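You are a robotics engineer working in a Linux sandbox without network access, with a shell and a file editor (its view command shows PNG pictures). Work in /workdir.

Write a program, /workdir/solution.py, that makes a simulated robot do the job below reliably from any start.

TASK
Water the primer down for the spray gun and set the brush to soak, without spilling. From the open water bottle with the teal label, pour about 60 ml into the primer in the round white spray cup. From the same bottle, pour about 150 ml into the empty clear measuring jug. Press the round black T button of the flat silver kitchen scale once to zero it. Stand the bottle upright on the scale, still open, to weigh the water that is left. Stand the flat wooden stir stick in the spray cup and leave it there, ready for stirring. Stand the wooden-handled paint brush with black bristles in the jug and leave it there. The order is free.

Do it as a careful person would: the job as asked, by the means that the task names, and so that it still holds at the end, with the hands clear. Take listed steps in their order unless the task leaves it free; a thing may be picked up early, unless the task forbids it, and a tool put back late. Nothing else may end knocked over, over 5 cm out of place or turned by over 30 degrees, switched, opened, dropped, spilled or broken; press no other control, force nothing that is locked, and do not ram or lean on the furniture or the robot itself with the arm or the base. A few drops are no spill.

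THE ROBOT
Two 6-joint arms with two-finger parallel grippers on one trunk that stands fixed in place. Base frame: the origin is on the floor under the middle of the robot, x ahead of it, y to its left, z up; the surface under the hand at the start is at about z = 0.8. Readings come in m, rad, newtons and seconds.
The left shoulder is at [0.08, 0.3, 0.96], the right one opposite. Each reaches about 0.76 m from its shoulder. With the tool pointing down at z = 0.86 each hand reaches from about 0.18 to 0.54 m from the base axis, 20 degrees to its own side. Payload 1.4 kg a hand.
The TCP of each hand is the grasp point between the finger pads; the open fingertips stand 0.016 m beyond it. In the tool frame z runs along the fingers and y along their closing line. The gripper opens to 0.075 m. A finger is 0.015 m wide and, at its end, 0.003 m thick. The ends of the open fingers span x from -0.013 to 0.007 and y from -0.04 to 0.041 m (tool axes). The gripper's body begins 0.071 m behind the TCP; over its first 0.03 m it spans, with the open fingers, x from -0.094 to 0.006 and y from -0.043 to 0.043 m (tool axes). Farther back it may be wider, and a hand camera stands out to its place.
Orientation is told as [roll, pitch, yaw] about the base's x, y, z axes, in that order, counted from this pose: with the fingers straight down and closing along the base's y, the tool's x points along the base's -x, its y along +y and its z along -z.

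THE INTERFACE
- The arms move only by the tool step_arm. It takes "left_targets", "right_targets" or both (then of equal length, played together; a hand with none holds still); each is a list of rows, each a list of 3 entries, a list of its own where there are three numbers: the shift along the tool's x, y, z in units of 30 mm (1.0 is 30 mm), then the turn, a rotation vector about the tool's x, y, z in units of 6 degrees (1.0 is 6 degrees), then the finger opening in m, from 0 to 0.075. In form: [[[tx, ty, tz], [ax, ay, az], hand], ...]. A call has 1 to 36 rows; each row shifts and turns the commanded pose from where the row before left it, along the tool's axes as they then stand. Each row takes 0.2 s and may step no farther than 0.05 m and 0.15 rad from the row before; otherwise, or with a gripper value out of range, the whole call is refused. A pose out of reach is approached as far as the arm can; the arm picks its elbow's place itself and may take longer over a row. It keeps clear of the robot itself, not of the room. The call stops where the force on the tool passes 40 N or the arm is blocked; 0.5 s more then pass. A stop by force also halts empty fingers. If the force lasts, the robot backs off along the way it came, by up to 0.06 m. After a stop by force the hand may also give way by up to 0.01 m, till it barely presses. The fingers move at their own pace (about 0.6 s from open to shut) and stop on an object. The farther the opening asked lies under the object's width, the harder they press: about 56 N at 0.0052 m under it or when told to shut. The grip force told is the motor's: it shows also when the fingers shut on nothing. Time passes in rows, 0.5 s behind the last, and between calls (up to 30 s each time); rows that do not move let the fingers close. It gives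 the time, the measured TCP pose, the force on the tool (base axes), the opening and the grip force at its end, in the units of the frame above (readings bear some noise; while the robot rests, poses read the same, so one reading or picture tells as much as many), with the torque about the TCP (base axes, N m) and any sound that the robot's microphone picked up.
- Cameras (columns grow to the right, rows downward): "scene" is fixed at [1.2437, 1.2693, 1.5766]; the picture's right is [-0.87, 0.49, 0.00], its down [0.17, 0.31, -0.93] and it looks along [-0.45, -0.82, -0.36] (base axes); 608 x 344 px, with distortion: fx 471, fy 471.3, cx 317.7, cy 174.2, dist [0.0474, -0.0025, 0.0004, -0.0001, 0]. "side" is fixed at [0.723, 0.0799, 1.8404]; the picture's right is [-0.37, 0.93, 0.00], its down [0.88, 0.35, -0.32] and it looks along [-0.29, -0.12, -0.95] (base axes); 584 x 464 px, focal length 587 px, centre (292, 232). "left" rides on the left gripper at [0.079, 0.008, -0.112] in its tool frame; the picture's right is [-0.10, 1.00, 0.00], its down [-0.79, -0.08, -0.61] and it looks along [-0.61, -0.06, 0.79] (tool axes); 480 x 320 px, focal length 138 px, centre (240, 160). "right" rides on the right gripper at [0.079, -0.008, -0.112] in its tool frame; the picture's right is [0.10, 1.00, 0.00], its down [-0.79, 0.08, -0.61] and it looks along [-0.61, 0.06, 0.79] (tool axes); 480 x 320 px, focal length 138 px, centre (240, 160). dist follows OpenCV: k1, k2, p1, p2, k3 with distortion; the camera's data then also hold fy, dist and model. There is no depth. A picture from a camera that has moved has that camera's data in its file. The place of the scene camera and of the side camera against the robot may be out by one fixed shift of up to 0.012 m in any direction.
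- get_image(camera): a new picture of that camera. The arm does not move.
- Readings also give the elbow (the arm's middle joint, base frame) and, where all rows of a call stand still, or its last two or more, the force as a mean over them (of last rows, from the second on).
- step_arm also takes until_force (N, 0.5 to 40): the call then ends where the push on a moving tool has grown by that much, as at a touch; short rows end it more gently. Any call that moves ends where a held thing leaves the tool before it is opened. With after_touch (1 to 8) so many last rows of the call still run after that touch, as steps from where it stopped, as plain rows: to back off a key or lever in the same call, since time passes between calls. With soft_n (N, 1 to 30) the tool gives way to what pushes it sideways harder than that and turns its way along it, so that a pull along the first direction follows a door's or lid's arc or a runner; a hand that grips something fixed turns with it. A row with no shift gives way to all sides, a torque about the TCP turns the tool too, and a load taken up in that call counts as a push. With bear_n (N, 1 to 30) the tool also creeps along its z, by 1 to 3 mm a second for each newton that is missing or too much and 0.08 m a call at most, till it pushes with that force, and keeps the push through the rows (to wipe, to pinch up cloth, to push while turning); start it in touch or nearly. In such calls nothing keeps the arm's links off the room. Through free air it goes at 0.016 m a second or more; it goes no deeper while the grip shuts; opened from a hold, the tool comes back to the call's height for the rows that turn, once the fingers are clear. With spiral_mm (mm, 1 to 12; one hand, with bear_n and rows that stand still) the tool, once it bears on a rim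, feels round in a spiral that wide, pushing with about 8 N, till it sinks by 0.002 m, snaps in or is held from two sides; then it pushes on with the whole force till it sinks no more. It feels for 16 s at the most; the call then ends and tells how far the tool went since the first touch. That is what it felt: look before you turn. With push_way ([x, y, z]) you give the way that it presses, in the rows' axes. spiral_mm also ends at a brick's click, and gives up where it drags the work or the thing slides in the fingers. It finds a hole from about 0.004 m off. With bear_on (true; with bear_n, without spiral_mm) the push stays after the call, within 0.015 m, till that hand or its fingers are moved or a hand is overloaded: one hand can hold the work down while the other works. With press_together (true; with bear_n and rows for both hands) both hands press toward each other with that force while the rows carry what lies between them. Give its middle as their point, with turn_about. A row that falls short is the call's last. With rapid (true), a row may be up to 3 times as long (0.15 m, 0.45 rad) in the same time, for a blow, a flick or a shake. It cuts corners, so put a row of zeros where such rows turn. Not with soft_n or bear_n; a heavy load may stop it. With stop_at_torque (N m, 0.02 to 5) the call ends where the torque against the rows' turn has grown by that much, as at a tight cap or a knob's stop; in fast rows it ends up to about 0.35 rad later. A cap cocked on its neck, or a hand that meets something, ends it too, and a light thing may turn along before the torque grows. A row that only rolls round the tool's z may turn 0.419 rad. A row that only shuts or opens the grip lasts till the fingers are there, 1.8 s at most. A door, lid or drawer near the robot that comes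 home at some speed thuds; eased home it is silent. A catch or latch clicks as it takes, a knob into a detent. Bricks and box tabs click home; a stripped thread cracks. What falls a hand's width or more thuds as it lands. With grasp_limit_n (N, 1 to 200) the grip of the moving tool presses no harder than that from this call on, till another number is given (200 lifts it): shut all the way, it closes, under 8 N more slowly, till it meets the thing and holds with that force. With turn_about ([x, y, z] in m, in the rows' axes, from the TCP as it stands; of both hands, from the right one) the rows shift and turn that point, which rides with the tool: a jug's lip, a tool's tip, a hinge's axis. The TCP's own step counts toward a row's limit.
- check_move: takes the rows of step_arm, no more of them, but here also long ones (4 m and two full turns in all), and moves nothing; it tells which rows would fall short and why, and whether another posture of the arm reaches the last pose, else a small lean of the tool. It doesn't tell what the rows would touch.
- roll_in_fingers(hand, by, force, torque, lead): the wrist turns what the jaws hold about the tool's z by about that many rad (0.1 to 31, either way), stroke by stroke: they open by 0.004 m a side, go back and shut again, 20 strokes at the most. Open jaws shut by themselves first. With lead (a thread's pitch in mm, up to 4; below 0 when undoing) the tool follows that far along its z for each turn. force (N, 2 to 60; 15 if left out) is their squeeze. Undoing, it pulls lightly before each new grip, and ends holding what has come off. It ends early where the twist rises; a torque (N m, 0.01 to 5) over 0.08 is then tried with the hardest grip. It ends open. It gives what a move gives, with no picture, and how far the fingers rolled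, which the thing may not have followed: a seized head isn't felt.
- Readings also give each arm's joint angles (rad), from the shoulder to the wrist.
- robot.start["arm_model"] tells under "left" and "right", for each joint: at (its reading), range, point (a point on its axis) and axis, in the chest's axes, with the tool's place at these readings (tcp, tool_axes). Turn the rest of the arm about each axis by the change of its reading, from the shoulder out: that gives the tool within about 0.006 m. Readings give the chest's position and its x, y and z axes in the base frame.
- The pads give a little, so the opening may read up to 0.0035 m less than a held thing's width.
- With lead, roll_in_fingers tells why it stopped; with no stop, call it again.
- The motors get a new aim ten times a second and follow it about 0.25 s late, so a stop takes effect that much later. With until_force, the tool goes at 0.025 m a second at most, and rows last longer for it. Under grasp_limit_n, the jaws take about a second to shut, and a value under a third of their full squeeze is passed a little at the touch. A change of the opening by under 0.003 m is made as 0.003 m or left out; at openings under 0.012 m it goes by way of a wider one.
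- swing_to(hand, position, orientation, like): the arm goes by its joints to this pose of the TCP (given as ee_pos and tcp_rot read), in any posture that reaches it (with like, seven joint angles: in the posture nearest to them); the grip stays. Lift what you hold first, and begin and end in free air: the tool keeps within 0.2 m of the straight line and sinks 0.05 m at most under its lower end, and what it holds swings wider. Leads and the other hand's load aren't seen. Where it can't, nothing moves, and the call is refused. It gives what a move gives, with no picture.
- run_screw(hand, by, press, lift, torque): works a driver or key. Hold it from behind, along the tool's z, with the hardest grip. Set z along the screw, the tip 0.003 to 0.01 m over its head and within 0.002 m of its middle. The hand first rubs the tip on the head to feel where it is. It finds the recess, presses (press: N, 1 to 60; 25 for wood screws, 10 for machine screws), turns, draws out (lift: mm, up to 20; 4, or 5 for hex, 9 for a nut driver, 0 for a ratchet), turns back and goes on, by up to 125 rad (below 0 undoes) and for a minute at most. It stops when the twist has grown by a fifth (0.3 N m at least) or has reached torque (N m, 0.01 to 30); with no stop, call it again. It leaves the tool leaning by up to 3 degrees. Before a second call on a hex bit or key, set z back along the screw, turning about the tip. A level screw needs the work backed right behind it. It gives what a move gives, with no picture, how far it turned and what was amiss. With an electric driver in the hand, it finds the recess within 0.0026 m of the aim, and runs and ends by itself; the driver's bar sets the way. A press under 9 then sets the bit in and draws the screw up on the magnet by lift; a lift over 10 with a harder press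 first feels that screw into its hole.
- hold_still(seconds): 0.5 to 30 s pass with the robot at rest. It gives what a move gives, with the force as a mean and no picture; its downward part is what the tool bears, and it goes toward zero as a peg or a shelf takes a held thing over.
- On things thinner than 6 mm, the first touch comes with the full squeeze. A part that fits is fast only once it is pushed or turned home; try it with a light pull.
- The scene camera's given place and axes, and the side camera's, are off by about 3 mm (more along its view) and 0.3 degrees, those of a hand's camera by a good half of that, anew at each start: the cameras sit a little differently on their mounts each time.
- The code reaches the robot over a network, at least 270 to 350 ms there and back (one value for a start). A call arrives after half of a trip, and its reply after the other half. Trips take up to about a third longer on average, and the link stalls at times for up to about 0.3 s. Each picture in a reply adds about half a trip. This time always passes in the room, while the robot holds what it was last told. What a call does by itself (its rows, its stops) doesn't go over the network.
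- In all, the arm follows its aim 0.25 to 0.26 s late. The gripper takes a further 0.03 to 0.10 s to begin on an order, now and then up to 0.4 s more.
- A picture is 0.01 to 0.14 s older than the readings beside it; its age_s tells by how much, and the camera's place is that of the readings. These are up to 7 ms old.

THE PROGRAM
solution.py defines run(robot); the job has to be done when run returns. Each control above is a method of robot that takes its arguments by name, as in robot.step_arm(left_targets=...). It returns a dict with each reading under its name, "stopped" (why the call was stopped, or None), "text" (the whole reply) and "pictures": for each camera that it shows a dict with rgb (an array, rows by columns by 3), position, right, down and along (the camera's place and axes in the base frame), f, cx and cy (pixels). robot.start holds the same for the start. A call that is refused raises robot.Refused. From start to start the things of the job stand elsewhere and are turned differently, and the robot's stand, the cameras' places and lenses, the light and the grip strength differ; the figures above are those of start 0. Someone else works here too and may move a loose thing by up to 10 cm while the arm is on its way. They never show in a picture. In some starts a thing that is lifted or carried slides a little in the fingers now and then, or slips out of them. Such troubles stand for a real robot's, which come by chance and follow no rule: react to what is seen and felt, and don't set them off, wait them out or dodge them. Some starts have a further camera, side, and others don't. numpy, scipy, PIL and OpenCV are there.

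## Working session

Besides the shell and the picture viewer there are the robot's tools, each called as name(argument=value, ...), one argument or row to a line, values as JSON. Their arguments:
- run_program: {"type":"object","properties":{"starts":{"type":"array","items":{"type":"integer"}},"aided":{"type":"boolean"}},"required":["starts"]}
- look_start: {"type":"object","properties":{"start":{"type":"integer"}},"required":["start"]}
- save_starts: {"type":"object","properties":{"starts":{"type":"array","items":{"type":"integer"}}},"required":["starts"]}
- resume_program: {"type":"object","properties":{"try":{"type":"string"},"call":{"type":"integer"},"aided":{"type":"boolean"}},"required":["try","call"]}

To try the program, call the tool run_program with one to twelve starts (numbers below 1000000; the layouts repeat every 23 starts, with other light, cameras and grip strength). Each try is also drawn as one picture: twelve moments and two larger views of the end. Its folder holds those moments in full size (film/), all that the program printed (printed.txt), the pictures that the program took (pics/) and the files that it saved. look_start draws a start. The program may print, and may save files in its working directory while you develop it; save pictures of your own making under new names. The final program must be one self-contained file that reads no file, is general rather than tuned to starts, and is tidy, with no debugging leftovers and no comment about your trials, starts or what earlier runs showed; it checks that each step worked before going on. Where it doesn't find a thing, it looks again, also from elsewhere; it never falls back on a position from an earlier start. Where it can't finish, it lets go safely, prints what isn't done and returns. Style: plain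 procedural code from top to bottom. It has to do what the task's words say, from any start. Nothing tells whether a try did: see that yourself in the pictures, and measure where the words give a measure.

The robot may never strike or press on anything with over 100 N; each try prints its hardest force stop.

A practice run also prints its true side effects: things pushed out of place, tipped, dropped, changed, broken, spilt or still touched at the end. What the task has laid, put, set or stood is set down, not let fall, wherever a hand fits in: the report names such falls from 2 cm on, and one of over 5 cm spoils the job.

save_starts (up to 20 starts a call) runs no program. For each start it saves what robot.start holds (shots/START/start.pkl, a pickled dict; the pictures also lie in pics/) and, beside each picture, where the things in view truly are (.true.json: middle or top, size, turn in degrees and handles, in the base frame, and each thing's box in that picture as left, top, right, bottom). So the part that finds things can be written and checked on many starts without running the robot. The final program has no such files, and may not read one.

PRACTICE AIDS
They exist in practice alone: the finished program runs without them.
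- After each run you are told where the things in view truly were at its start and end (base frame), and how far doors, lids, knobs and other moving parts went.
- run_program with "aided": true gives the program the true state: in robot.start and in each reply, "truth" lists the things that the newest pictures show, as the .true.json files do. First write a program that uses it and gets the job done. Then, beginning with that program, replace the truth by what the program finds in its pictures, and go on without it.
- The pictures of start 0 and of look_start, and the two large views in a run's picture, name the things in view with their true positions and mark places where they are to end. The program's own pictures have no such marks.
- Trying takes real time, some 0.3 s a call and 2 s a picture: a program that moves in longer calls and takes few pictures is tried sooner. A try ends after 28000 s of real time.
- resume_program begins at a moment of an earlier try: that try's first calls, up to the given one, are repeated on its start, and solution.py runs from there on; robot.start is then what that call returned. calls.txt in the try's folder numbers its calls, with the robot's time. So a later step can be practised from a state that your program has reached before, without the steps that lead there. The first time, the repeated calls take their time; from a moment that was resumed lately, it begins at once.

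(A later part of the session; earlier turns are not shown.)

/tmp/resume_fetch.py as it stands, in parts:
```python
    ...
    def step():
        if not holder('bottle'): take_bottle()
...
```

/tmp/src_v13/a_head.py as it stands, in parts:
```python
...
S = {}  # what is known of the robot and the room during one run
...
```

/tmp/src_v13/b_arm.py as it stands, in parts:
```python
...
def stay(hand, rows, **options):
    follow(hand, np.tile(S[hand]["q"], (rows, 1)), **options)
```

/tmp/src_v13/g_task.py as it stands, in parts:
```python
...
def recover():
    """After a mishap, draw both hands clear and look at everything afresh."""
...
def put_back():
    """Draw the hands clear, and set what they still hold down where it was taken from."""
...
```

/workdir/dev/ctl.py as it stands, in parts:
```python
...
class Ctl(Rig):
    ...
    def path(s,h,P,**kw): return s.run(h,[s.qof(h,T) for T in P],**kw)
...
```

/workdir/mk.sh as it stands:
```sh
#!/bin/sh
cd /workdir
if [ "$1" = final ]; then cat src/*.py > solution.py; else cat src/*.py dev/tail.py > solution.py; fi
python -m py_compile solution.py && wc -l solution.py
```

View /workdir/runs/056_start6011/film.png

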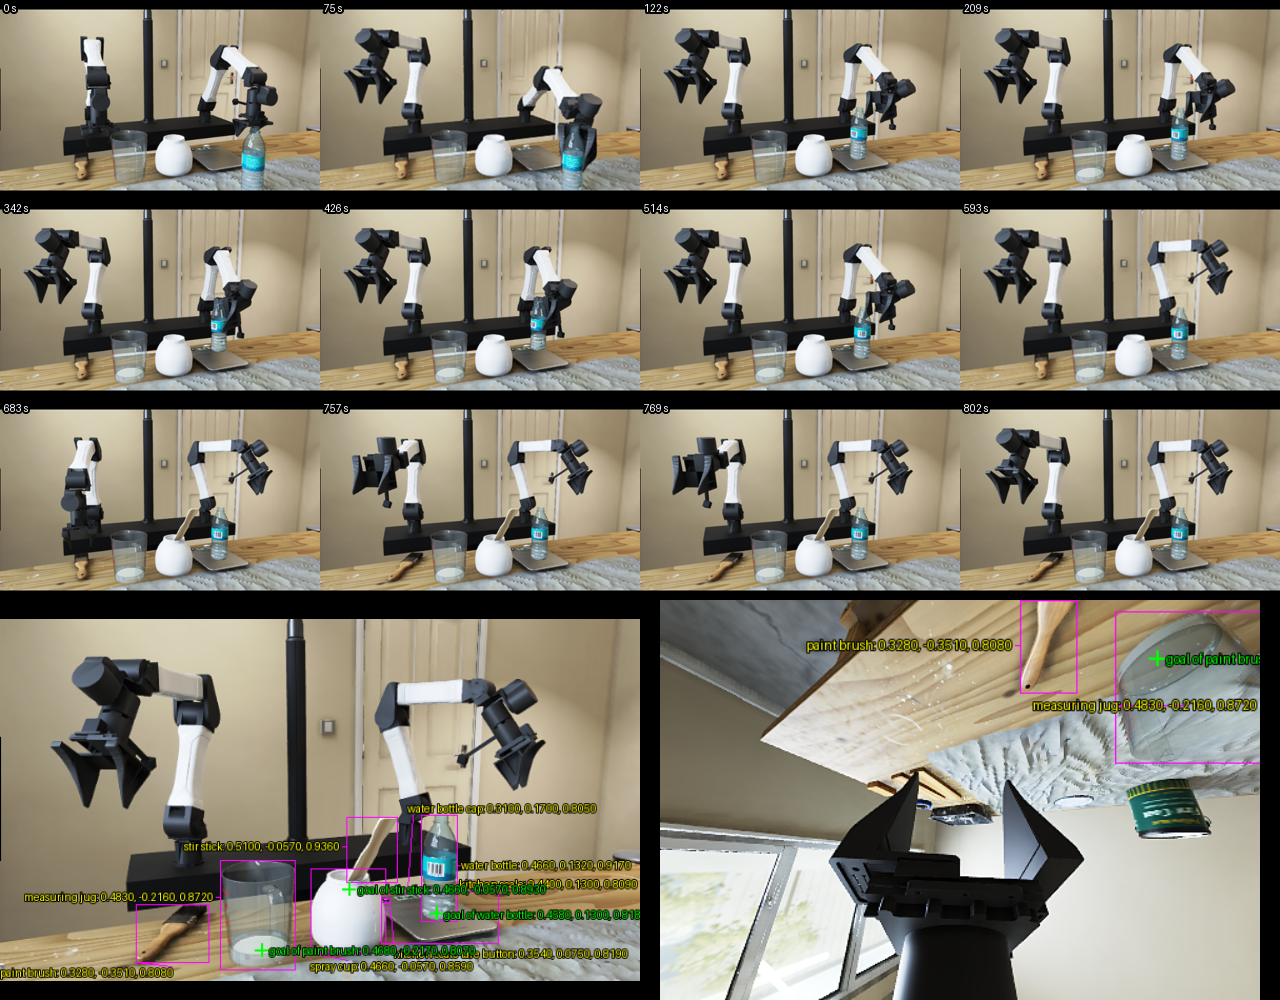

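View /workdir/runs/056_start6009/film.png

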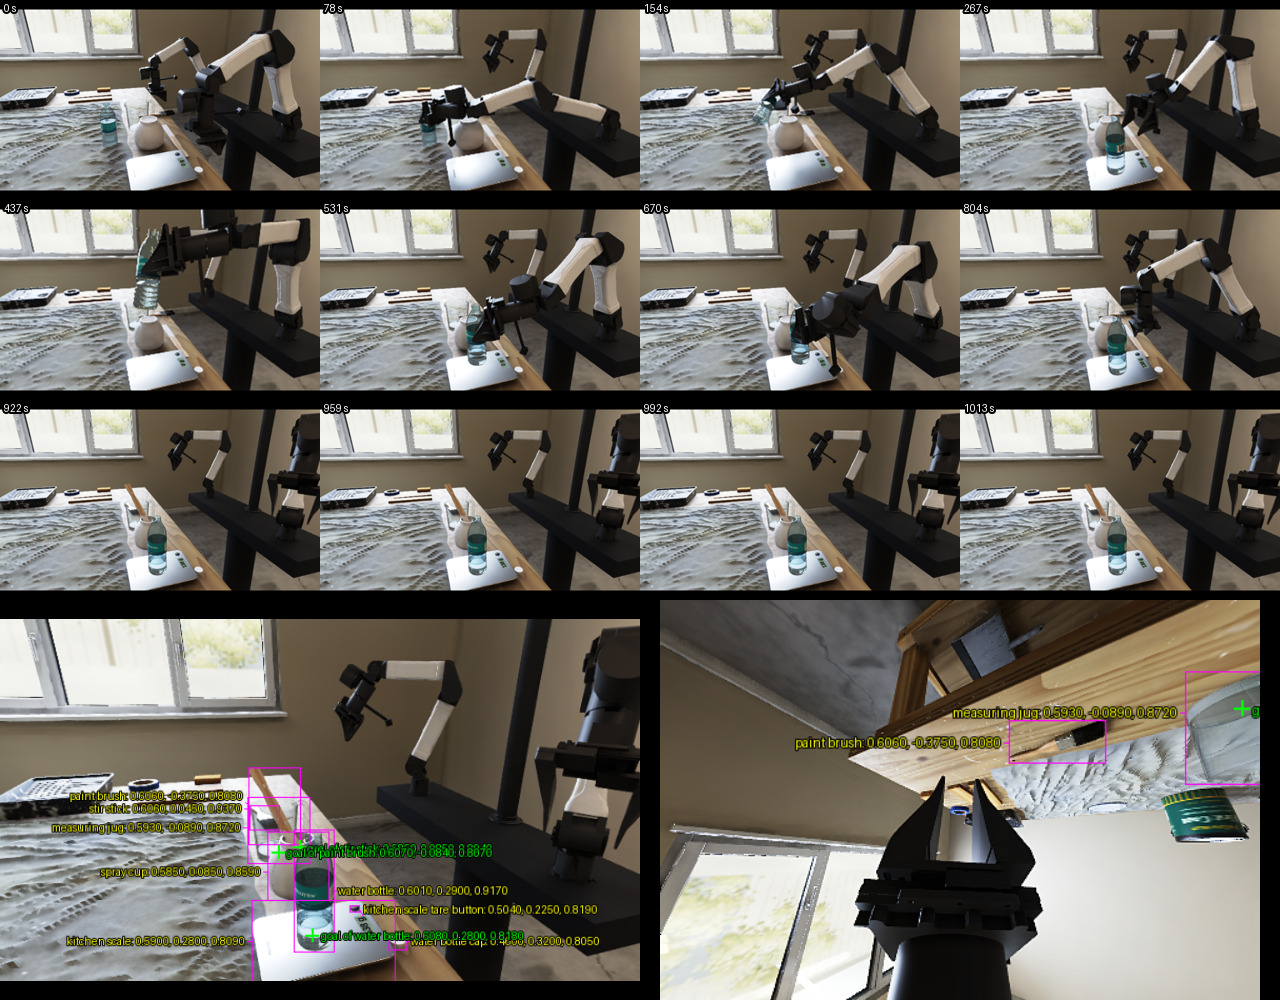

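```bash
cd /workdir; sed -n 222,262p runs/056_start6011/calls.txt | tr '\n' ';'; echo; ls runs/056_start6011/pics | tail -50 | tr '\n' ' '
```

```text
222 636.0 s get_image;223 637.3 s get_image;224 641.1 s step_arm;225 641.5 s get_image;226 642.0 s get_image;227 644.9 s step_arm;228 648.1 s step_arm;229 652.6 s step_arm;230 654.5 s step_arm;231 656.0 s step_arm;232 658.9 s step_arm;233 667.4 s step_arm;234 672.5 s step_arm;235 673.8 s swing_to;236 674.2 s get_image;237 674.8 s get_image;238 682.6 s step_arm;239 682.9 s get_image;240 683.5 s get_image;241 687.4 s get_image;242 690.7 s step_arm;243 691.1 s get_image;244 694.4 s step_arm;245 696.0 s step_arm;246 697.5 s step_arm;247 699.3 s step_arm;248 702.2 s step_arm;249 702.6 s get_image;250 711.9 s step_arm;251 713.9 s step_arm;252 716.8 s step_arm;253 718.6 s step_arm;254 719.9 s step_arm;255 725.1 s step_arm;256 731.4 s step_arm;257 732.5 s swing_to;258 732.9 s get_image;259 733.5 s get_image;260 738.6 s get_image;261 739.2 s get_image;262 744.5 s get_image;
268_side.json 268_side.png 269_scene.json 269_scene.png 271_side.json 271_side.png 272_scene.json 272_scene.png 273_right.json 273_right.png 275_right.json 275_right.png 281_right.json 281_right.png 291_side.json 291_side.png 292_scene.json 292_scene.png 293_side.json 293_side.png 294_scene.json 294_scene.png 295_side.json 295_side.png 296_scene.json 296_scene.png 297_side.json 297_side.png 298_scene.json 298_scene.png 299_side.json 299_side.png 300_scene.json 300_scene.png 301_side.json 301_side.png 302_scene.json 302_scene.png 303_side.json 303_side.png 304_scene.json 304_scene.png 305_side.json 305_side.png 306_scene.json 306_scene.png 314_side.json 314_side.png 315_scene.json 315_scene.png 
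```

```bash
cd /workdir; python - <<'E'
import sys
sys.path.insert(0,'tools'); from sub import sub
sub('G','''    stay(hand, 5, load=0.0)
    stay(hand, 1, gap=gap)
    S[hand]["holds"] = None
''','''    stay(hand, 5, load=0.0)
    S[hand]["holds"] = None
    try:
        stay(hand, 1, gap=gap)
    except Trouble:  # a stop halts the fingers, and eases the hand
        stay(hand, 1)
''')
sub('G','''            if count:
                recover()
            step()''','''            if count % 3:
                recover()
            elif count:  # it may be the hold that is bad
                put_back()
            step()''')
E
./mk.sh
```

```text
1774 solution.py
```

run_program(
  starts=[6009,6011,5601,5602,5603,5604,5605,5606,5607,5608,5609,5610],
  aided=true,
)

```text
start 6009: the program ran to its end; ended at 829 s after 293 calls; force stops 0; side effects: none; picture: runs/057_start6009/film.png
truly, at the start (base frame, m): kitchen scale tare button middle [0.504, 0.225, 0.819], slid to -0.0 (shut 0.0, open 0.002); water bottle middle [0.75, 0.052, 0.9], turned -29.0 degrees; spray cup middle [0.585, 0.085, 0.859], turned 93.0 degrees; measuring jug middle [0.593, -0.089, 0.872], turned -161.0 degrees; kitchen scale pan top [0.608, 0.28, 0.818], turned -90.0 degrees; stir stick middle [0.47, 0.08, 0.802], turned -90.0 degrees; paint brush middle [0.469, -0.215, 0.808], turned -180.0 degrees; water bottle cap middle [0.46, 0.32, 0.805], turned -90.0 degrees; kitchen scale middle [0.59, 0.28, 0.809], turned -90.0 degrees
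truly, at the end (base frame, m): kitchen scale tare button middle [0.504, 0.225, 0.819], slid to -0.0 (shut 0.0, open 0.002); water bottle middle [0.607, 0.292, 0.917], turned 77.0 degrees; spray cup middle [0.585, 0.085, 0.859], turned 93.0 degrees; measuring jug middle [0.593, -0.089, 0.872], turned -161.0 degrees; stir stick middle [0.622, 0.07, 0.932], turned 157.0 degrees; paint brush middle [0.631, -0.07, 0.902], turned -128.0 degrees; water bottle cap middle [0.46, 0.32, 0.805], turned -90.0 degrees; kitchen scale middle [0.59, 0.28, 0.809], turned -90.0 degrees
truly, parts that move: kitchen scale tare button slides from 0 (shut) to 2 (open) mm: -0 at the start, -0 to 1.3 on the way, -0 at the end
Mishap: the arm was stopped: stopped in row 16 (right hand): the held thing left the tool; the commanded pose is now the measured one
By the scale, the jug got 147 ml and the cup 55 ml.

start 6011: the program ran to its end; ended at 748 s after 268 calls; force stops 0; side effects: none; picture: runs/057_start6011/film.png
truly, at the start (base frame, m): kitchen scale tare button middle [0.354, 0.075, 0.819], slid to -0.0 (shut 0.0, open 0.002); water bottle middle [0.688, 0.101, 0.9], turned 180.0 degrees; spray cup middle [0.466, -0.057, 0.859], turned -90.0 degrees; measuring jug middle [0.483, -0.216, 0.872], turned 5.0 degrees; kitchen scale pan top [0.458, 0.13, 0.818], turned -90.0 degrees; stir stick middle [0.277, -0.093, 0.802], turned -96.0 degrees; paint brush middle [0.319, -0.365, 0.808], turned -180.0 degrees; water bottle cap middle [0.31, 0.17, 0.805], turned -90.0 degrees; kitchen scale middle [0.44, 0.13, 0.809], turned -90.0 degrees
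truly, at the end (base frame, m): kitchen scale tare button middle [0.354, 0.075, 0.819], slid to -0.0 (shut 0.0, open 0.002); water bottle middle [0.464, 0.138, 0.917], turned -116.0 degrees; spray cup middle [0.466, -0.057, 0.859], turned -89.0 degrees; measuring jug middle [0.483, -0.215, 0.872], turned 5.0 degrees; kitchen scale pan top [0.458, 0.13, 0.818], turned -90.0 degrees; stir stick middle [0.507, -0.06, 0.934], turned 175.0 degrees; paint brush middle [0.473, -0.196, 0.9], turned -104.0 degrees; water bottle cap middle [0.31, 0.17, 0.805], turned -90.0 degrees; kitchen scale middle [0.44, 0.13, 0.809], turned -90.0 degrees
truly, parts that move: kitchen scale tare button slides from 0 (shut) to 2 (open) mm: -0 at the start, -0 to 2 on the way, -0 at the end
By the scale, the jug got 151 ml and the cup 63 ml.

start 5601: the program ran to its end; ended at 788 s after 296 calls; force stops 0; side effects: none; picture: runs/057_start5601/film.png
truly, at the start (base frame, m): kitchen scale tare button middle [0.404, 0.225, 0.819], slid to -0.0 (shut 0.0, open 0.002); water bottle middle [0.768, 0.149, 0.9], turned 100.0 degrees; spray cup middle [0.498, 0.09, 0.859], turned 22.0 degrees; measuring jug middle [0.574, -0.109, 0.873], turned 180.0 degrees; kitchen scale pan top [0.508, 0.28, 0.818], turned -90.0 degrees; stir stick middle [0.37, 0.08, 0.802], turned -90.0 degrees; paint brush middle [0.369, -0.215, 0.808], turned -180.0 degrees; water bottle cap middle [0.36, 0.32, 0.805], turned -90.0 degrees; kitchen scale middle [0.49, 0.28, 0.809], turned -90.0 degrees
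truly, at the end (base frame, m): kitchen scale tare button middle [0.404, 0.225, 0.819], slid to -0.0 (shut 0.0, open 0.002); water bottle middle [0.513, 0.278, 0.918], turned -119.0 degrees; spray cup middle [0.498, 0.09, 0.859], turned 22.0 degrees; measuring jug middle [0.583, -0.108, 0.873], turned 179.0 degrees; kitchen scale pan top [0.508, 0.28, 0.818], turned -90.0 degrees; stir stick middle [0.541, 0.085, 0.935], turned 171.0 degrees; paint brush middle [0.622, -0.107, 0.9], turned -167.0 degrees; water bottle cap middle [0.36, 0.32, 0.805], turned -90.0 degrees; kitchen scale middle [0.49, 0.28, 0.809], turned -90.0 degrees
truly, parts that move: kitchen scale tare button slides from 0 (shut) to 2 (open) mm: -0 at the start, -0 to 1.9 on the way, -0 at the end
By the scale, the jug got 151 ml and the cup 58 ml.

start 5602: the program ran to its end; ended at 775 s after 291 calls; force stops 0; side effects: none; picture: runs/057_start5602/film.png
truly, at the start (base frame, m): kitchen scale tare button middle [0.454, 0.175, 0.819], slid to -0.0 (shut 0.0, open 0.002); water bottle middle [0.822, 0.172, 0.9], turned -114.0 degrees; spray cup middle [0.506, 0.047, 0.859], turned -87.0 degrees; measuring jug middle [0.599, -0.135, 0.873], turned -158.0 degrees; kitchen scale pan top [0.558, 0.23, 0.818], turned -90.0 degrees; stir stick middle [0.371, 0.025, 0.802], turned -86.0 degrees; paint brush middle [0.419, -0.265, 0.808], turned -180.0 degrees; water bottle cap middle [0.41, 0.27, 0.805], turned -90.0 degrees; kitchen scale middle [0.54, 0.23, 0.809], turned -90.0 degrees
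truly, at the end (base frame, m): kitchen scale tare button middle [0.454, 0.175, 0.819], slid to -0.0 (shut 0.0, open 0.002); water bottle middle [0.566, 0.236, 0.918], turned -80.0 degrees; spray cup middle [0.506, 0.047, 0.859], turned -87.0 degrees; measuring jug middle [0.601, -0.135, 0.873], turned -158.0 degrees; kitchen scale pan top [0.558, 0.23, 0.818], turned -90.0 degrees; stir stick middle [0.545, 0.045, 0.932], turned 175.0 degrees; paint brush middle [0.636, -0.121, 0.898], turned -159.0 degrees; water bottle cap middle [0.41, 0.27, 0.805], turned -90.0 degrees; kitchen scale middle [0.54, 0.23, 0.809], turned -90.0 degrees
truly, parts that move: kitchen scale tare button slides from 0 (shut) to 2 (open) mm: -0 at the start, -0 to 2 on the way, -0 at the end
By the scale, the jug got 144 ml and the cup 62 ml.

start 5603: the program ran to its end; ended at 756 s after 271 calls; force stops 0; side effects: none; picture: runs/057_start5603/film.png
truly, at the start (base frame, m): kitchen scale tare button middle [0.454, 0.175, 0.819], slid to -0.0 (shut 0.0, open 0.002); water bottle middle [0.718, 0.087, 0.9], turned -149.0 degrees; spray cup middle [0.522, 0.024, 0.859], turned -9.0 degrees; measuring jug middle [0.57, -0.175, 0.872], turned -90.0 degrees; kitchen scale pan top [0.558, 0.23, 0.818], turned -90.0 degrees; stir stick middle [0.42, 0.03, 0.802], turned -90.0 degrees; paint brush middle [0.419, -0.265, 0.808], turned -180.0 degrees; water bottle cap middle [0.41, 0.27, 0.805], turned -90.0 degrees; kitchen scale middle [0.54, 0.23, 0.809], turned -90.0 degrees
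truly, at the end (base frame, m): kitchen scale tare button middle [0.454, 0.175, 0.819], slid to -0.0 (shut 0.0, open 0.002); water bottle middle [0.557, 0.223, 0.918], turned -145.0 degrees; spray cup middle [0.522, 0.024, 0.859], turned -9.0 degrees; measuring jug middle [0.57, -0.175, 0.872], turned -90.0 degrees; kitchen scale pan top [0.558, 0.23, 0.818], turned -90.0 degrees; stir stick middle [0.557, -0.003, 0.936], turned 141.0 degrees; paint brush middle [0.591, -0.159, 0.9], turned -173.0 degrees; water bottle cap middle [0.41, 0.27, 0.805], turned -90.0 degrees; kitchen scale middle [0.54, 0.23, 0.809], turned -90.0 degrees
truly, parts that move: kitchen scale tare button slides from 0 (shut) to 2 (open) mm: -0 at the start, -0 to 2 on the way, -0 at the end
By the scale, the jug got 143 ml and the cup 56 ml.

start 5604: the program ran to its end; ended at 816 s after 298 calls; force stops 0; side effects: none; picture: runs/057_start5604/film.png
truly, at the start (base frame, m): kitchen scale tare button middle [0.404, 0.225, 0.819], slid to -0.0 (shut 0.0, open 0.002); water bottle middle [0.739, 0.205, 0.9], turned -9.0 degrees; spray cup middle [0.571, 0.085, 0.86], turned 14.0 degrees; measuring jug middle [0.548, -0.082, 0.873], turned -10.0 degrees; kitchen scale pan top [0.508, 0.28, 0.818], turned -90.0 degrees; stir stick middle [0.37, 0.08, 0.802], turned -90.0 degrees; paint brush middle [0.369, -0.215, 0.808], turned -180.0 degrees; water bottle cap middle [0.36, 0.32, 0.805], turned -90.0 degrees; kitchen scale middle [0.49, 0.28, 0.809], turned -90.0 degrees
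truly, at the end (base frame, m): kitchen scale tare button middle [0.404, 0.225, 0.819], slid to -0.0 (shut 0.0, open 0.002); water bottle middle [0.512, 0.291, 0.918], turned 49.0 degrees; spray cup middle [0.571, 0.085, 0.86], turned 14.0 degrees; measuring jug middle [0.551, -0.08, 0.873], turned -10.0 degrees; kitchen scale pan top [0.508, 0.28, 0.818], turned -90.0 degrees; stir stick middle [0.613, 0.072, 0.937], turned 162.0 degrees; paint brush middle [0.548, -0.06, 0.9], turned -127.0 degrees; water bottle cap middle [0.36, 0.32, 0.805], turned -90.0 degrees; kitchen scale middle [0.49, 0.28, 0.809], turned -90.0 degrees
truly, parts that move: kitchen scale tare button slides from 0 (shut) to 2 (open) mm: -0 at the start, -0 to 2 on the way, -0 at the end
By the scale, the jug got 143 ml and the cup 61 ml.

start 5605: the program ran to its end; ended at 854 s after 316 calls; force stops 0; side effects: none; picture: runs/057_start5605/film.png
truly, at the start (base frame, m): kitchen scale tare button middle [0.404, 0.225, 0.819], slid to -0.0 (shut 0.0, open 0.002); water bottle middle [0.788, 0.203, 0.9], turned -49.0 degrees; spray cup middle [0.562, 0.072, 0.86], turned 12.0 degrees; measuring jug middle [0.562, -0.193, 0.873], turned 90.0 degrees; kitchen scale pan top [0.508, 0.28, 0.818], turned -90.0 degrees; stir stick middle [0.37, 0.08, 0.802], turned -90.0 degrees; paint brush middle [0.369, -0.215, 0.808], turned -180.0 degrees; water bottle cap middle [0.36, 0.32, 0.805], turned -90.0 degrees; kitchen scale middle [0.49, 0.28, 0.809], turned -90.0 degrees
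truly, at the end (base frame, m): kitchen scale tare button middle [0.404, 0.225, 0.819], slid to -0.0 (shut 0.0, open 0.002); water bottle middle [0.516, 0.282, 0.918], turned 2.0 degrees; spray cup middle [0.562, 0.072, 0.86], turned 12.0 degrees; measuring jug middle [0.563, -0.194, 0.873], turned 90.0 degrees; kitchen scale pan top [0.508, 0.28, 0.818], turned -90.0 degrees; stir stick middle [0.606, 0.079, 0.937], turned -172.0 degrees; paint brush middle [0.581, -0.223, 0.902], turned 158.0 degrees; water bottle cap middle [0.36, 0.32, 0.805], turned -90.0 degrees; kitchen scale middle [0.49, 0.28, 0.809], turned -90.0 degrees
truly, parts that move: kitchen scale tare button slides from 0 (shut) to 2 (open) mm: -0 at the start, -0 to 1.5 on the way, -0 at the end
Mishap: the arm was stopped: stopped in row 9 (right hand): the held thing left the tool; the commanded pose is now the measured one
Mishap: the brush is not seen where it was
Mishap: the arm was stopped: stopped in row 9 (right hand): the held thing left the tool; the commanded pose is now the measured one
By the scale, the jug got 148 ml and the cup 56 ml.

start 5606: the program ran to its end; ended at 695 s after 257 calls; force stops 0; side effects: brush is still touched; picture: runs/057_start5606/film.png
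truly, at the start (base frame, m): kitchen scale tare button middle [0.354, 0.125, 0.819], slid to -0.0 (shut 0.0, open 0.002); water bottle middle [0.675, 0.001, 0.9], turned -174.0 degrees; spray cup middle [0.482, -0.015, 0.86], turned 91.0 degrees; measuring jug middle [0.497, -0.186, 0.873], turned -13.0 degrees; kitchen scale pan top [0.458, 0.18, 0.818], turned -90.0 degrees; stir stick middle [0.32, -0.02, 0.802], turned -90.0 degrees; paint brush middle [0.319, -0.315, 0.808], turned -180.0 degrees; water bottle cap middle [0.31, 0.22, 0.805], turned -90.0 degrees; kitchen scale middle [0.44, 0.18, 0.809], turned -90.0 degrees
truly, at the end (base frame, m): kitchen scale tare button middle [0.354, 0.125, 0.819], slid to -0.0 (shut 0.0, open 0.002); water bottle middle [0.468, 0.179, 0.917], turned -113.0 degrees; spray cup middle [0.482, -0.015, 0.86], turned 91.0 degrees; measuring jug middle [0.497, -0.186, 0.873], turned -13.0 degrees; kitchen scale pan top [0.458, 0.18, 0.818], turned -90.0 degrees; stir stick middle [0.525, -0.024, 0.936], turned 168.0 degrees; paint brush middle [0.488, -0.163, 1.078], turned -110.0 degrees; water bottle cap middle [0.31, 0.22, 0.805], turned -90.0 degrees; kitchen scale middle [0.44, 0.18, 0.809], turned -90.0 degrees
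truly, parts that move: kitchen scale tare button slides from 0 (shut) to 2 (open) mm: -0 at the start, -0 to 2 on the way, -0 at the end
Mishap: the arm cannot reach there
Mishap: the arm cannot reach there
Mishap: the arm cannot reach there
Mishap: the arm cannot reach there
Mishap: the arm cannot reach there
Mishap: the arm cannot reach there
Mishap: the arm cannot reach there
Mishap: the arm cannot reach there
Not done: standing the brush in the jug
Mishap: the arm cannot reach there
Mishap: the arm cannot reach there
Mishap: the arm cannot reach there
By the scale, the jug got 144 ml and the cup 59 ml.

start 5607: the program ran to its end; ended at 953 s after 358 calls; force stops 0; side effects: none; picture: runs/057_start5607/film.png
truly, at the start (base frame, m): kitchen scale tare button middle [0.454, 0.275, 0.819], slid to -0.0 (shut 0.0, open 0.002); water bottle middle [0.776, 0.256, 0.9], turned 130.0 degrees; spray cup middle [0.493, 0.141, 0.859], turned 26.0 degrees; measuring jug middle [0.608, -0.044, 0.873], turned 176.0 degrees; kitchen scale pan top [0.558, 0.33, 0.818], turned -90.0 degrees; stir stick middle [0.373, 0.171, 0.802], turned -95.0 degrees; paint brush middle [0.419, -0.165, 0.808], turned -180.0 degrees; water bottle cap middle [0.41, 0.37, 0.805], turned -90.0 degrees; kitchen scale middle [0.54, 0.33, 0.809], turned -90.0 degrees
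truly, at the end (base frame, m): kitchen scale tare button middle [0.454, 0.275, 0.819], slid to -0.0 (shut 0.0, open 0.002); water bottle middle [0.563, 0.329, 0.917], turned -167.0 degrees; spray cup middle [0.493, 0.141, 0.859], turned 26.0 degrees; measuring jug middle [0.608, -0.043, 0.873], turned 176.0 degrees; kitchen scale pan top [0.558, 0.33, 0.818], turned -90.0 degrees; stir stick middle [0.533, 0.16, 0.936], turned -155.0 degrees; paint brush middle [0.658, -0.028, 0.911], turned -152.0 degrees; water bottle cap middle [0.41, 0.37, 0.805], turned -90.0 degrees; kitchen scale middle [0.54, 0.33, 0.809], turned -90.0 degrees
truly, parts that move: kitchen scale tare button slides from 0 (shut) to 2 (open) mm: -0 at the start, -0 to 2 on the way, -0 at the end
Mishap: the fingers have slid up to the bottle's shoulder
By the scale, the jug got 148 ml and the cup 60 ml.

start 5608: the program ran to its end; ended at 763 s after 273 calls; force stops 0; side effects: none; picture: runs/057_start5608/film.png
truly, at the start (base frame, m): kitchen scale tare button middle [0.454, 0.175, 0.819], slid to -0.0 (shut 0.0, open 0.002); water bottle middle [0.743, 0.012, 0.9], turned 46.0 degrees; spray cup middle [0.567, 0.011, 0.859], turned 76.0 degrees; measuring jug middle [0.57, -0.175, 0.872], turned -90.0 degrees; kitchen scale pan top [0.558, 0.23, 0.818], turned -90.0 degrees; stir stick middle [0.394, -0.02, 0.802], turned 80.0 degrees; paint brush middle [0.419, -0.265, 0.808], turned -180.0 degrees; water bottle cap middle [0.41, 0.27, 0.805], turned -90.0 degrees; kitchen scale middle [0.54, 0.23, 0.809], turned -90.0 degrees
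truly, at the end (base frame, m): kitchen scale tare button middle [0.454, 0.175, 0.819], slid to -0.0 (shut 0.0, open 0.002); water bottle middle [0.564, 0.243, 0.918], turned 133.0 degrees; spray cup middle [0.567, 0.011, 0.859], turned 76.0 degrees; measuring jug middle [0.571, -0.174, 0.872], turned -90.0 degrees; kitchen scale pan top [0.558, 0.23, 0.818], turned -90.0 degrees; stir stick middle [0.609, -0.002, 0.936], turned 162.0 degrees; paint brush middle [0.591, -0.134, 0.907], turned -126.0 degrees; water bottle cap middle [0.41, 0.27, 0.805], turned -90.0 degrees; kitchen scale middle [0.54, 0.23, 0.809], turned -90.0 degrees
truly, parts that move: kitchen scale tare button slides from 0 (shut) to 2 (open) mm: -0 at the start, -0 to 1.1 on the way, -0 at the end
By the scale, the jug got 151 ml and the cup 58 ml.

start 5609: the program ran to its end; ended at 828 s after 300 calls; force stops 0; side effects: none; picture: runs/057_start5609/film.png
truly, at the start (base frame, m): kitchen scale tare button middle [0.454, 0.175, 0.819], slid to -0.0 (shut 0.0, open 0.002); water bottle middle [0.721, 0.062, 0.9], turned -7.0 degrees; spray cup middle [0.604, 0.038, 0.86], turned -93.0 degrees; measuring jug middle [0.533, -0.152, 0.872], turned 2.0 degrees; kitchen scale pan top [0.558, 0.23, 0.818], turned -90.0 degrees; stir stick middle [0.38, 0.018, 0.802], turned 91.0 degrees; paint brush middle [0.419, -0.265, 0.808], turned -180.0 degrees; water bottle cap middle [0.41, 0.27, 0.805], turned -90.0 degrees; kitchen scale middle [0.54, 0.23, 0.809], turned -90.0 degrees
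truly, at the end (base frame, m): kitchen scale tare button middle [0.454, 0.175, 0.819], slid to -0.0 (shut 0.0, open 0.002); water bottle middle [0.565, 0.233, 0.917], turned 61.0 degrees; spray cup middle [0.604, 0.038, 0.86], turned -93.0 degrees; measuring jug middle [0.533, -0.152, 0.872], turned 2.0 degrees; kitchen scale pan top [0.558, 0.23, 0.818], turned -90.0 degrees; stir stick middle [0.648, 0.038, 0.936], turned -179.0 degrees; paint brush middle [0.535, -0.143, 0.9], turned -150.0 degrees; water bottle cap middle [0.41, 0.27, 0.805], turned -90.0 degrees; kitchen scale middle [0.54, 0.23, 0.809], turned -90.0 degrees
truly, parts that move: kitchen scale tare button slides from 0 (shut) to 2 (open) mm: -0 at the start, -0 to 2 on the way, -0 at the end
By the scale, the jug got 147 ml and the cup 65 ml.

start 5610: the program ran to its end; ended at 791 s after 297 calls; force stops 0; side effects: none; picture: runs/057_start5610/film.png
truly, at the start (base frame, m): kitchen scale tare button middle [0.404, 0.275, 0.819], slid to -0.0 (shut 0.0, open 0.002); water bottle middle [0.77, 0.256, 0.9], turned -134.0 degrees; spray cup middle [0.551, 0.137, 0.86], turned 13.0 degrees; measuring jug middle [0.52, -0.075, 0.872], turned -90.0 degrees; kitchen scale pan top [0.508, 0.33, 0.818], turned -90.0 degrees; stir stick middle [0.362, 0.088, 0.802], turned -65.0 degrees; paint brush middle [0.369, -0.165, 0.808], turned -180.0 degrees; water bottle cap middle [0.36, 0.37, 0.805], turned -90.0 degrees; kitchen scale middle [0.49, 0.33, 0.809], turned -90.0 degrees
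truly, at the end (base frame, m): kitchen scale tare button middle [0.404, 0.275, 0.819], slid to -0.0 (shut 0.0, open 0.002); water bottle middle [0.514, 0.328, 0.917], turned -76.0 degrees; spray cup middle [0.551, 0.137, 0.86], turned 13.0 degrees; measuring jug middle [0.52, -0.075, 0.872], turned -90.0 degrees; kitchen scale pan top [0.508, 0.33, 0.818], turned -90.0 degrees; stir stick middle [0.579, 0.103, 0.936], turned 132.0 degrees; paint brush middle [0.538, -0.051, 0.9], turned -152.0 degrees; water bottle cap middle [0.36, 0.37, 0.805], turned -90.0 degrees; kitchen scale middle [0.49, 0.33, 0.809], turned -90.0 degrees
truly, parts that move: kitchen scale tare button slides from 0 (shut) to 2 (open) mm: -0 at the start, -0 to 2 on the way, -0 at the end
By the scale, the jug got 149 ml and the cup 64 ml.
```

```bash
cd /workdir; n=$(grep -n "stand_in brush" runs/057_start5606/out.txt | head -1 | cut -d: -f1); tail -n +$n runs/057_start5606/out.txt | grep -v "fit all\|reg " | cut -c1-190 | awk '!/fit brush/ || ++c%9==1' | head -50
```

```text
> stand_in brush jug #217 t=603.4 real=2083
 > take_flat brush jug #217 t=603.4 real=2083
  plan [-0.065 -0.08  -0.112  0.1  ] cost 6243.87
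  plan [-0.085  0.097  1.257  0.278] cost 16.94
  plan [ 0.033 -0.35   0.3   -0.981  0.     0.117] cost 2392.45
  plan [ 0.033 -0.009  0.249  1.421  0.     0.2  ] cost 3056.30
  plan [ 0.033 -0.002  0.21  -0.399  0.014  0.012] cost 0.27
  plan [ 0.033  0.063  0.35  -1.385  0.03  -0.044] cost 3928.87
  > pick right brush #217 t=603.4 real=2084
     r #217 n=12 at [ 0.282 -0.315  0.876] err [ 0  1 -3] [ 0.4  0.2 -0.2] op 0.0675 0.0 F [-1.0, -1.5, 2.2]
   survey sca 0.72/127[-4 -5] bot 0.54/208[-7 -6] cup 0.63/151[-6 -3] jug 0.47/212 bru 0.43/81>0.43[-1  0] 
   cal right None [14 -6 -2] [3.5 3.5 1.8] q=0.43
   fit brush right220 q=0.76 w=89 moved [-1  1  0] [ 0.   0.  -0.2] | vs truth [-2  1  0] tilt 0.0/0
     r #221 n=6 at [ 0.284 -0.314  0.841] err [ 0  2 -3] [0.3 0.1 0. ] op 0.0675 0.1 F [0.3, 0.2, 2.3]
   cal right None [13 -6 -4] [3.2 3.4 2.1] q=0.42
     r #223 n=7 at [ 0.285 -0.313  0.809] err [-2  2  4] [ 0.2 -0.1  0.1] op 0.0675 0.0 F [-4.6, 0.2, 9.6]
     r #224 n=1 at [ 0.285 -0.313  0.813] err [-1  0  4] [-0.3  0.3  0.3] op 0.0502 38.1 F [-1.9, 0.4, 9.1]
     r #225 n=3 at [ 0.285 -0.313  0.813] err [-1  0  4] [-0.3  0.3  0.3] op 0.0502 37.9 F [-0.5, 1.5, 9.1]
   plan [ 0.009 -0.003] cost 0.37
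     r #226 n=4 at [ 0.294 -0.317  0.814] err [-10   1   4] [0.2 2.3 0.1] op 0.0502 37.5 F [-4.5, 2.5, 3.7]
     r #227 n=10 at [ 0.294 -0.317  0.866] err [-2  1  1] [0.1 0.3 0.2] op 0.0502 37.5 F [3.8, -0.5, -2.9]
   fit brush right228 q=0.53 w=77 moved [37 -2 -2] [ 0.   0.1 -0. ] | vs truth [-1  1 -3] tilt 0.1/2
  > lay right #229 t=631.3 real=2155
   plan bent cost 1.00
     r #229 n=33 at [ 0.292 -0.3    0.862] err [-5  1 -2] [0.  1.4 0.1] op 0.0502 38.2 F [0.2, -0.2, 0.3]
     r #230 n=10 at [ 0.294 -0.3    0.814] err [1 0 4] [-0.1 -0.1  0.3] op 0.0502 37.3 F [-1.6, 0.5, 6.9]
     r #231 n=5 at [ 0.294 -0.3    0.814] err [1 0 4] [-0.1 -0.1  0.3] op 0.0502 37.7 F [-1.8, 0.3, 8.0]
     r #232 n=1 at [ 0.294 -0.3    0.814] err [4 6 5] [ 1.2 -0.8 -0. ] op 0.0678 0.1 F [0.1, 2.8, 8.8]
     r #233 n=8 at [ 0.292 -0.3    0.874] err [0 1 2] [ 0.2 -0.1  0.3] op 0.0682 0.1 F [2.3, 0.8, -2.1]
  plan [-0.065 -0.08  -0.111  0.1  ] cost 8331.64
  plan [-0.078  0.193  1.242  0.216] cost 0.35
  > pick right brush #234 t=648.4 real=2197
   plan bent cost 0.63
     r #234 n=15 at [ 0.412 -0.351  0.875] err [-2  1  1] [ 0.   0.2 -0. ] op 0.0474 0.0 F [-9.0, -0.4, -0.3]
   survey sca 0.73/127[-4 -5] bot 0.55/208[-7 -6] cup 0.65/151[-6 -3] jug 0.43/212 bru 0.61/113[-4  1] 
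   cal right None [  8 -11  -5] [2.6 4.  1.7] q=0.59
     r #238 n=6 at [ 0.401 -0.349  0.84 ] err [-1  0 -3] [-0.  -0.2  0.1] op 0.0474 0.1 F [1.2, 0.7, 1.3]
   cal right None [  8 -12  -3] [2.7 4.2 1.7] q=0.60
     r #240 n=8 at [ 0.395 -0.347  0.809] err [ 2 -1  5] [-0.1 -0.4  0.2] op 0.0474 0.1 F [1.2, -1.6, 5.0]
     r #241 n=1 at [ 0.395 -0.347  0.811] err [ 2 -1  5] [-0.4 -0.4  0.2] op 0.0304 39.0 F [2.3, -0.7, 5.4]
     r #242 n=3 at [ 0.395 -0.347  0.811] err [ 2 -1  5] [-0.4 -0.4  0.2] op 0.0301 39.6 F [1.0, -1.6, 5.9]
   plan [ 0.005 -0.   ] cost 0.07
     r #243 n=4 at [ 0.401 -0.347  0.814] err [-4 -1  4] [-0.1  1.   0.2] op 0.0301 38.9 F [-6.6, -0.2, 1.6]
     r #244 n=10 at [ 0.401 -0.347  0.866] err [ 2  0 -2] [-0.5 -0.2  0.1] op 0.0301 39.2 F [0.0, -0.3, -2.4]
   fit brush right245 q=0.22 w=77 moved [-1  1 -5] [-0.  7. -0.] | vs truth [ 26 -12  -3] tilt 6.8/0
 plan [1.255 0.264] cost 0.24
 plan bent cost 0.82
   r #247 n=48 at [ 0.488 -0.144  1.171] err [ 2 -1 -3] [-0.3  0.3 -0.4] op 0.0301 38.6 F [-1.5, -0.3, -2.1]
 survey sca 0.71/127[-4 -5] bot 0.55/208[-7 -6] cup 0.62/151[-6 -3] jug 0.49/195 
 fit brush right250 q=0.26 w=77 moved [ 1  5 -7] [-0.2  8.4 -0.1] | vs truth [-8  3 31] tilt 82.9/83
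```

```bash
cd /workdir; n=$(grep -n "stand_in brush" runs/057_start6011/out.txt | head -1 | cut -d: -f1); tail -n +$n runs/057_start6011/out.txt | grep -v "fit all\|reg \|fit brush\|survey" | cut -c1-190 | head -50
```

```text
> stand_in brush jug #217 t=624.2 real=2063
 > take_flat brush jug #217 t=624.2 real=2063
  plan [-0.065 -0.08   0.002  0.1  ] cost 10089.61
  plan [-0.077  0.182  1.274  0.183] cost 6.07
  plan [ 0.033 -0.35   0.277 -1.445  0.     0.165] cost 4516.46
  plan [ 0.033  0.328  0.222 -0.156  0.035  0.046] cost 5819.87
  plan [ 0.033  0.06   0.21  -0.507  0.01   0.031] cost 0.42
  plan [ 0.033  0.061  0.255  0.889  0.06  -0.19 ] cost 2999.19
  > pick right brush #217 t=624.2 real=2064
     r #217 n=12 at [ 0.286 -0.369  0.876] err [ 0  2 -1] [ 0.5 -0.   0.1] op 0.0681 0.0 F [-0.7, -0.2, 1.4]
   cal right None [-5 -1  1] [-0.8 -1.1 -0.7] q=0.43
     r #221 n=6 at [ 0.287 -0.368  0.841] err [-1  0 -3] [ 0.2 -0.   0.2] op 0.0681 0.2 F [-1.1, -0.5, 2.0]
   cal right None [-6 -1  2] [-0.8 -0.9 -0.7] q=0.42
     r #223 n=7 at [ 0.285 -0.367  0.809] err [0 0 8] [-0.4  0.1  0.1] op 0.0678 0.1 F [-0.4, 1.0, 11.2]
     r #224 n=1 at [ 0.285 -0.367  0.809] err [0 0 8] [-0.5  0.   0.2] op 0.0504 35.7 F [0.6, -0.5, 10.7]
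     r #225 n=3 at [ 0.285 -0.367  0.809] err [0 0 8] [-0.5  0.   0.2] op 0.0504 35.8 F [0.9, -0.2, 11.0]
   plan [ 0.011 -0.005] cost 0.47
     r #226 n=5 at [ 0.296 -0.372  0.814] err [-9  3  4] [0.4 2.5 0.1] op 0.0504 35.5 F [-7.0, 4.1, 4.8]
     r #227 n=10 at [ 0.296 -0.372  0.866] err [-2  0  0] [-0.2  0.4 -0.1] op 0.0504 36.1 F [0.0, 0.2, -3.3]
  > lay right #229 t=654.0 real=2137
   plan bent cost 0.87
     r #230 n=41 at [ 0.294 -0.339  0.863] err [-5  1 -3] [ 0.2  1.3 -0.3] op 0.0504 35.8 F [0.4, -0.3, 0.2]
     r #231 n=10 at [ 0.291 -0.338  0.815] err [0 0 3] [ 0.2  0.2 -0.2] op 0.0504 35.1 F [0.7, 0.0, 7.1]
     r #232 n=5 at [ 0.291 -0.338  0.815] err [0 0 3] [ 0.2  0.2 -0.2] op 0.0504 35.0 F [-0.2, -1.1, 8.2]
     r #233 n=1 at [ 0.291 -0.338  0.815] err [1 2 2] [ 0.6 -0.4 -0.5] op 0.0681 0.1 F [0.8, 0.2, 7.0]
     r #234 n=8 at [ 0.294 -0.339  0.875] err [-1  2  0] [ 0.7  0.  -0.5] op 0.0684 0.0 F [0.6, 1.5, -1.4]
  plan [-0.065 -0.08   0.001  0.102] cost 12105.86
  plan [-0.077  0.21   1.255  0.17 ] cost 0.66
  > pick right brush #235 t=674.1 real=2184
   plan bent cost 0.08
     r #235 n=10 at [ 0.403 -0.399  0.874] err [-1 -2  0] [ 0.1  0.2 -0. ] op 0.0462 0.0 F [-3.9, 0.9, 0.3]
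   cal right None [-7 -3  0] [-1.  -0.5 -1.2] q=0.56
     r #239 n=6 at [ 0.389 -0.396  0.84 ] err [-1  0 -1] [ 0.   0.1 -0.2] op 0.0462 0.1 F [4.3, -1.9, -0.1]
   cal right None [-9 -5 -1] [-1.  -0.4 -1.1] q=0.57
     r #241 n=7 at [ 0.384 -0.394  0.809] err [ 2 -2  7] [-0.4 -0.  -0.2] op 0.0459 0.0 F [4.8, -3.7, 6.3]
     r #242 n=1 at [ 0.384 -0.394  0.809] err [ 3 -1  7] [-0.2 -0.1 -0.2] op 0.0303 36.2 F [4.0, -2.7, 6.4]
     r #243 n=3 at [ 0.384 -0.394  0.809] err [ 2 -1  7] [-0.3 -0.  -0.2] op 0.0303 36.4 F [4.1, -2.8, 6.4]
   plan [0.006 0.   ] cost 0.12
     r #244 n=4 at [ 0.391 -0.394  0.814] err [-5 -1  4] [ 0.1  1.2 -0.1] op 0.0303 35.6 F [-6.1, 0.3, 2.6]
     r #245 n=10 at [ 0.392 -0.395  0.866] err [ 2  0 -2] [-0.4  0.2 -0. ] op 0.0303 35.5 F [0.1, 0.4, -3.2]
 plan [1.26  0.192] cost 0.81
 plan bent cost 1.05
   r #248 n=50 at [ 0.472 -0.192  1.171] err [-1 -2 -4] [-0.5  1.  -0.3] op 0.0303 36.2 F [0.5, -0.6, 2.1]
   r #252 n=4 at [ 0.469 -0.204  1.156] err [ 2 -2 -4] [-0.3  0.4 -0.4] op 0.0303 36.9 F [5.1, -1.3, 2.3]
   r #255 n=3 at [ 0.469 -0.204  1.165] err [ 1 -2 -6] [-0.5  0.6 -0.5] op 0.0303 35.7 F [-3.7, 1.8, -3.4]
   r #256 n=12 at [ 0.469 -0.204  1.128] err [ 1 -2 -5] [-0.4  0.5 -0.2] op 0.0303 36.0 F [6.0, -2.2, 3.0]
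   r #257 n=21 at [ 0.468 -0.207  1.002] err [ 0 -2 -6] [-0.3  0.4 -0.4] op 0.0303 36.1 F [-1.8, 1.1, 0.7]
   r #258 n=5 at [ 0.468 -0.207  1.002] err [ 0 -1 -6] [-0.3  0.4 -0.3] op 0.0303 36.0 F [-0.1, 0.6, 0.5]
   r #259 n=1 at [ 0.468 -0.207  1.002] err [ 2 -1 -7] [-0.2  0.  -0.1] op 0.075 0.1 F [0.8, -0.2, 0.8]
   r #260 n=10 at [ 0.451 -0.261  1.054] err [-1 -2 -3] [-0.2  0.5  0.1] op 0.075 0.0 F [0.8, -0.2, 0.4]
```

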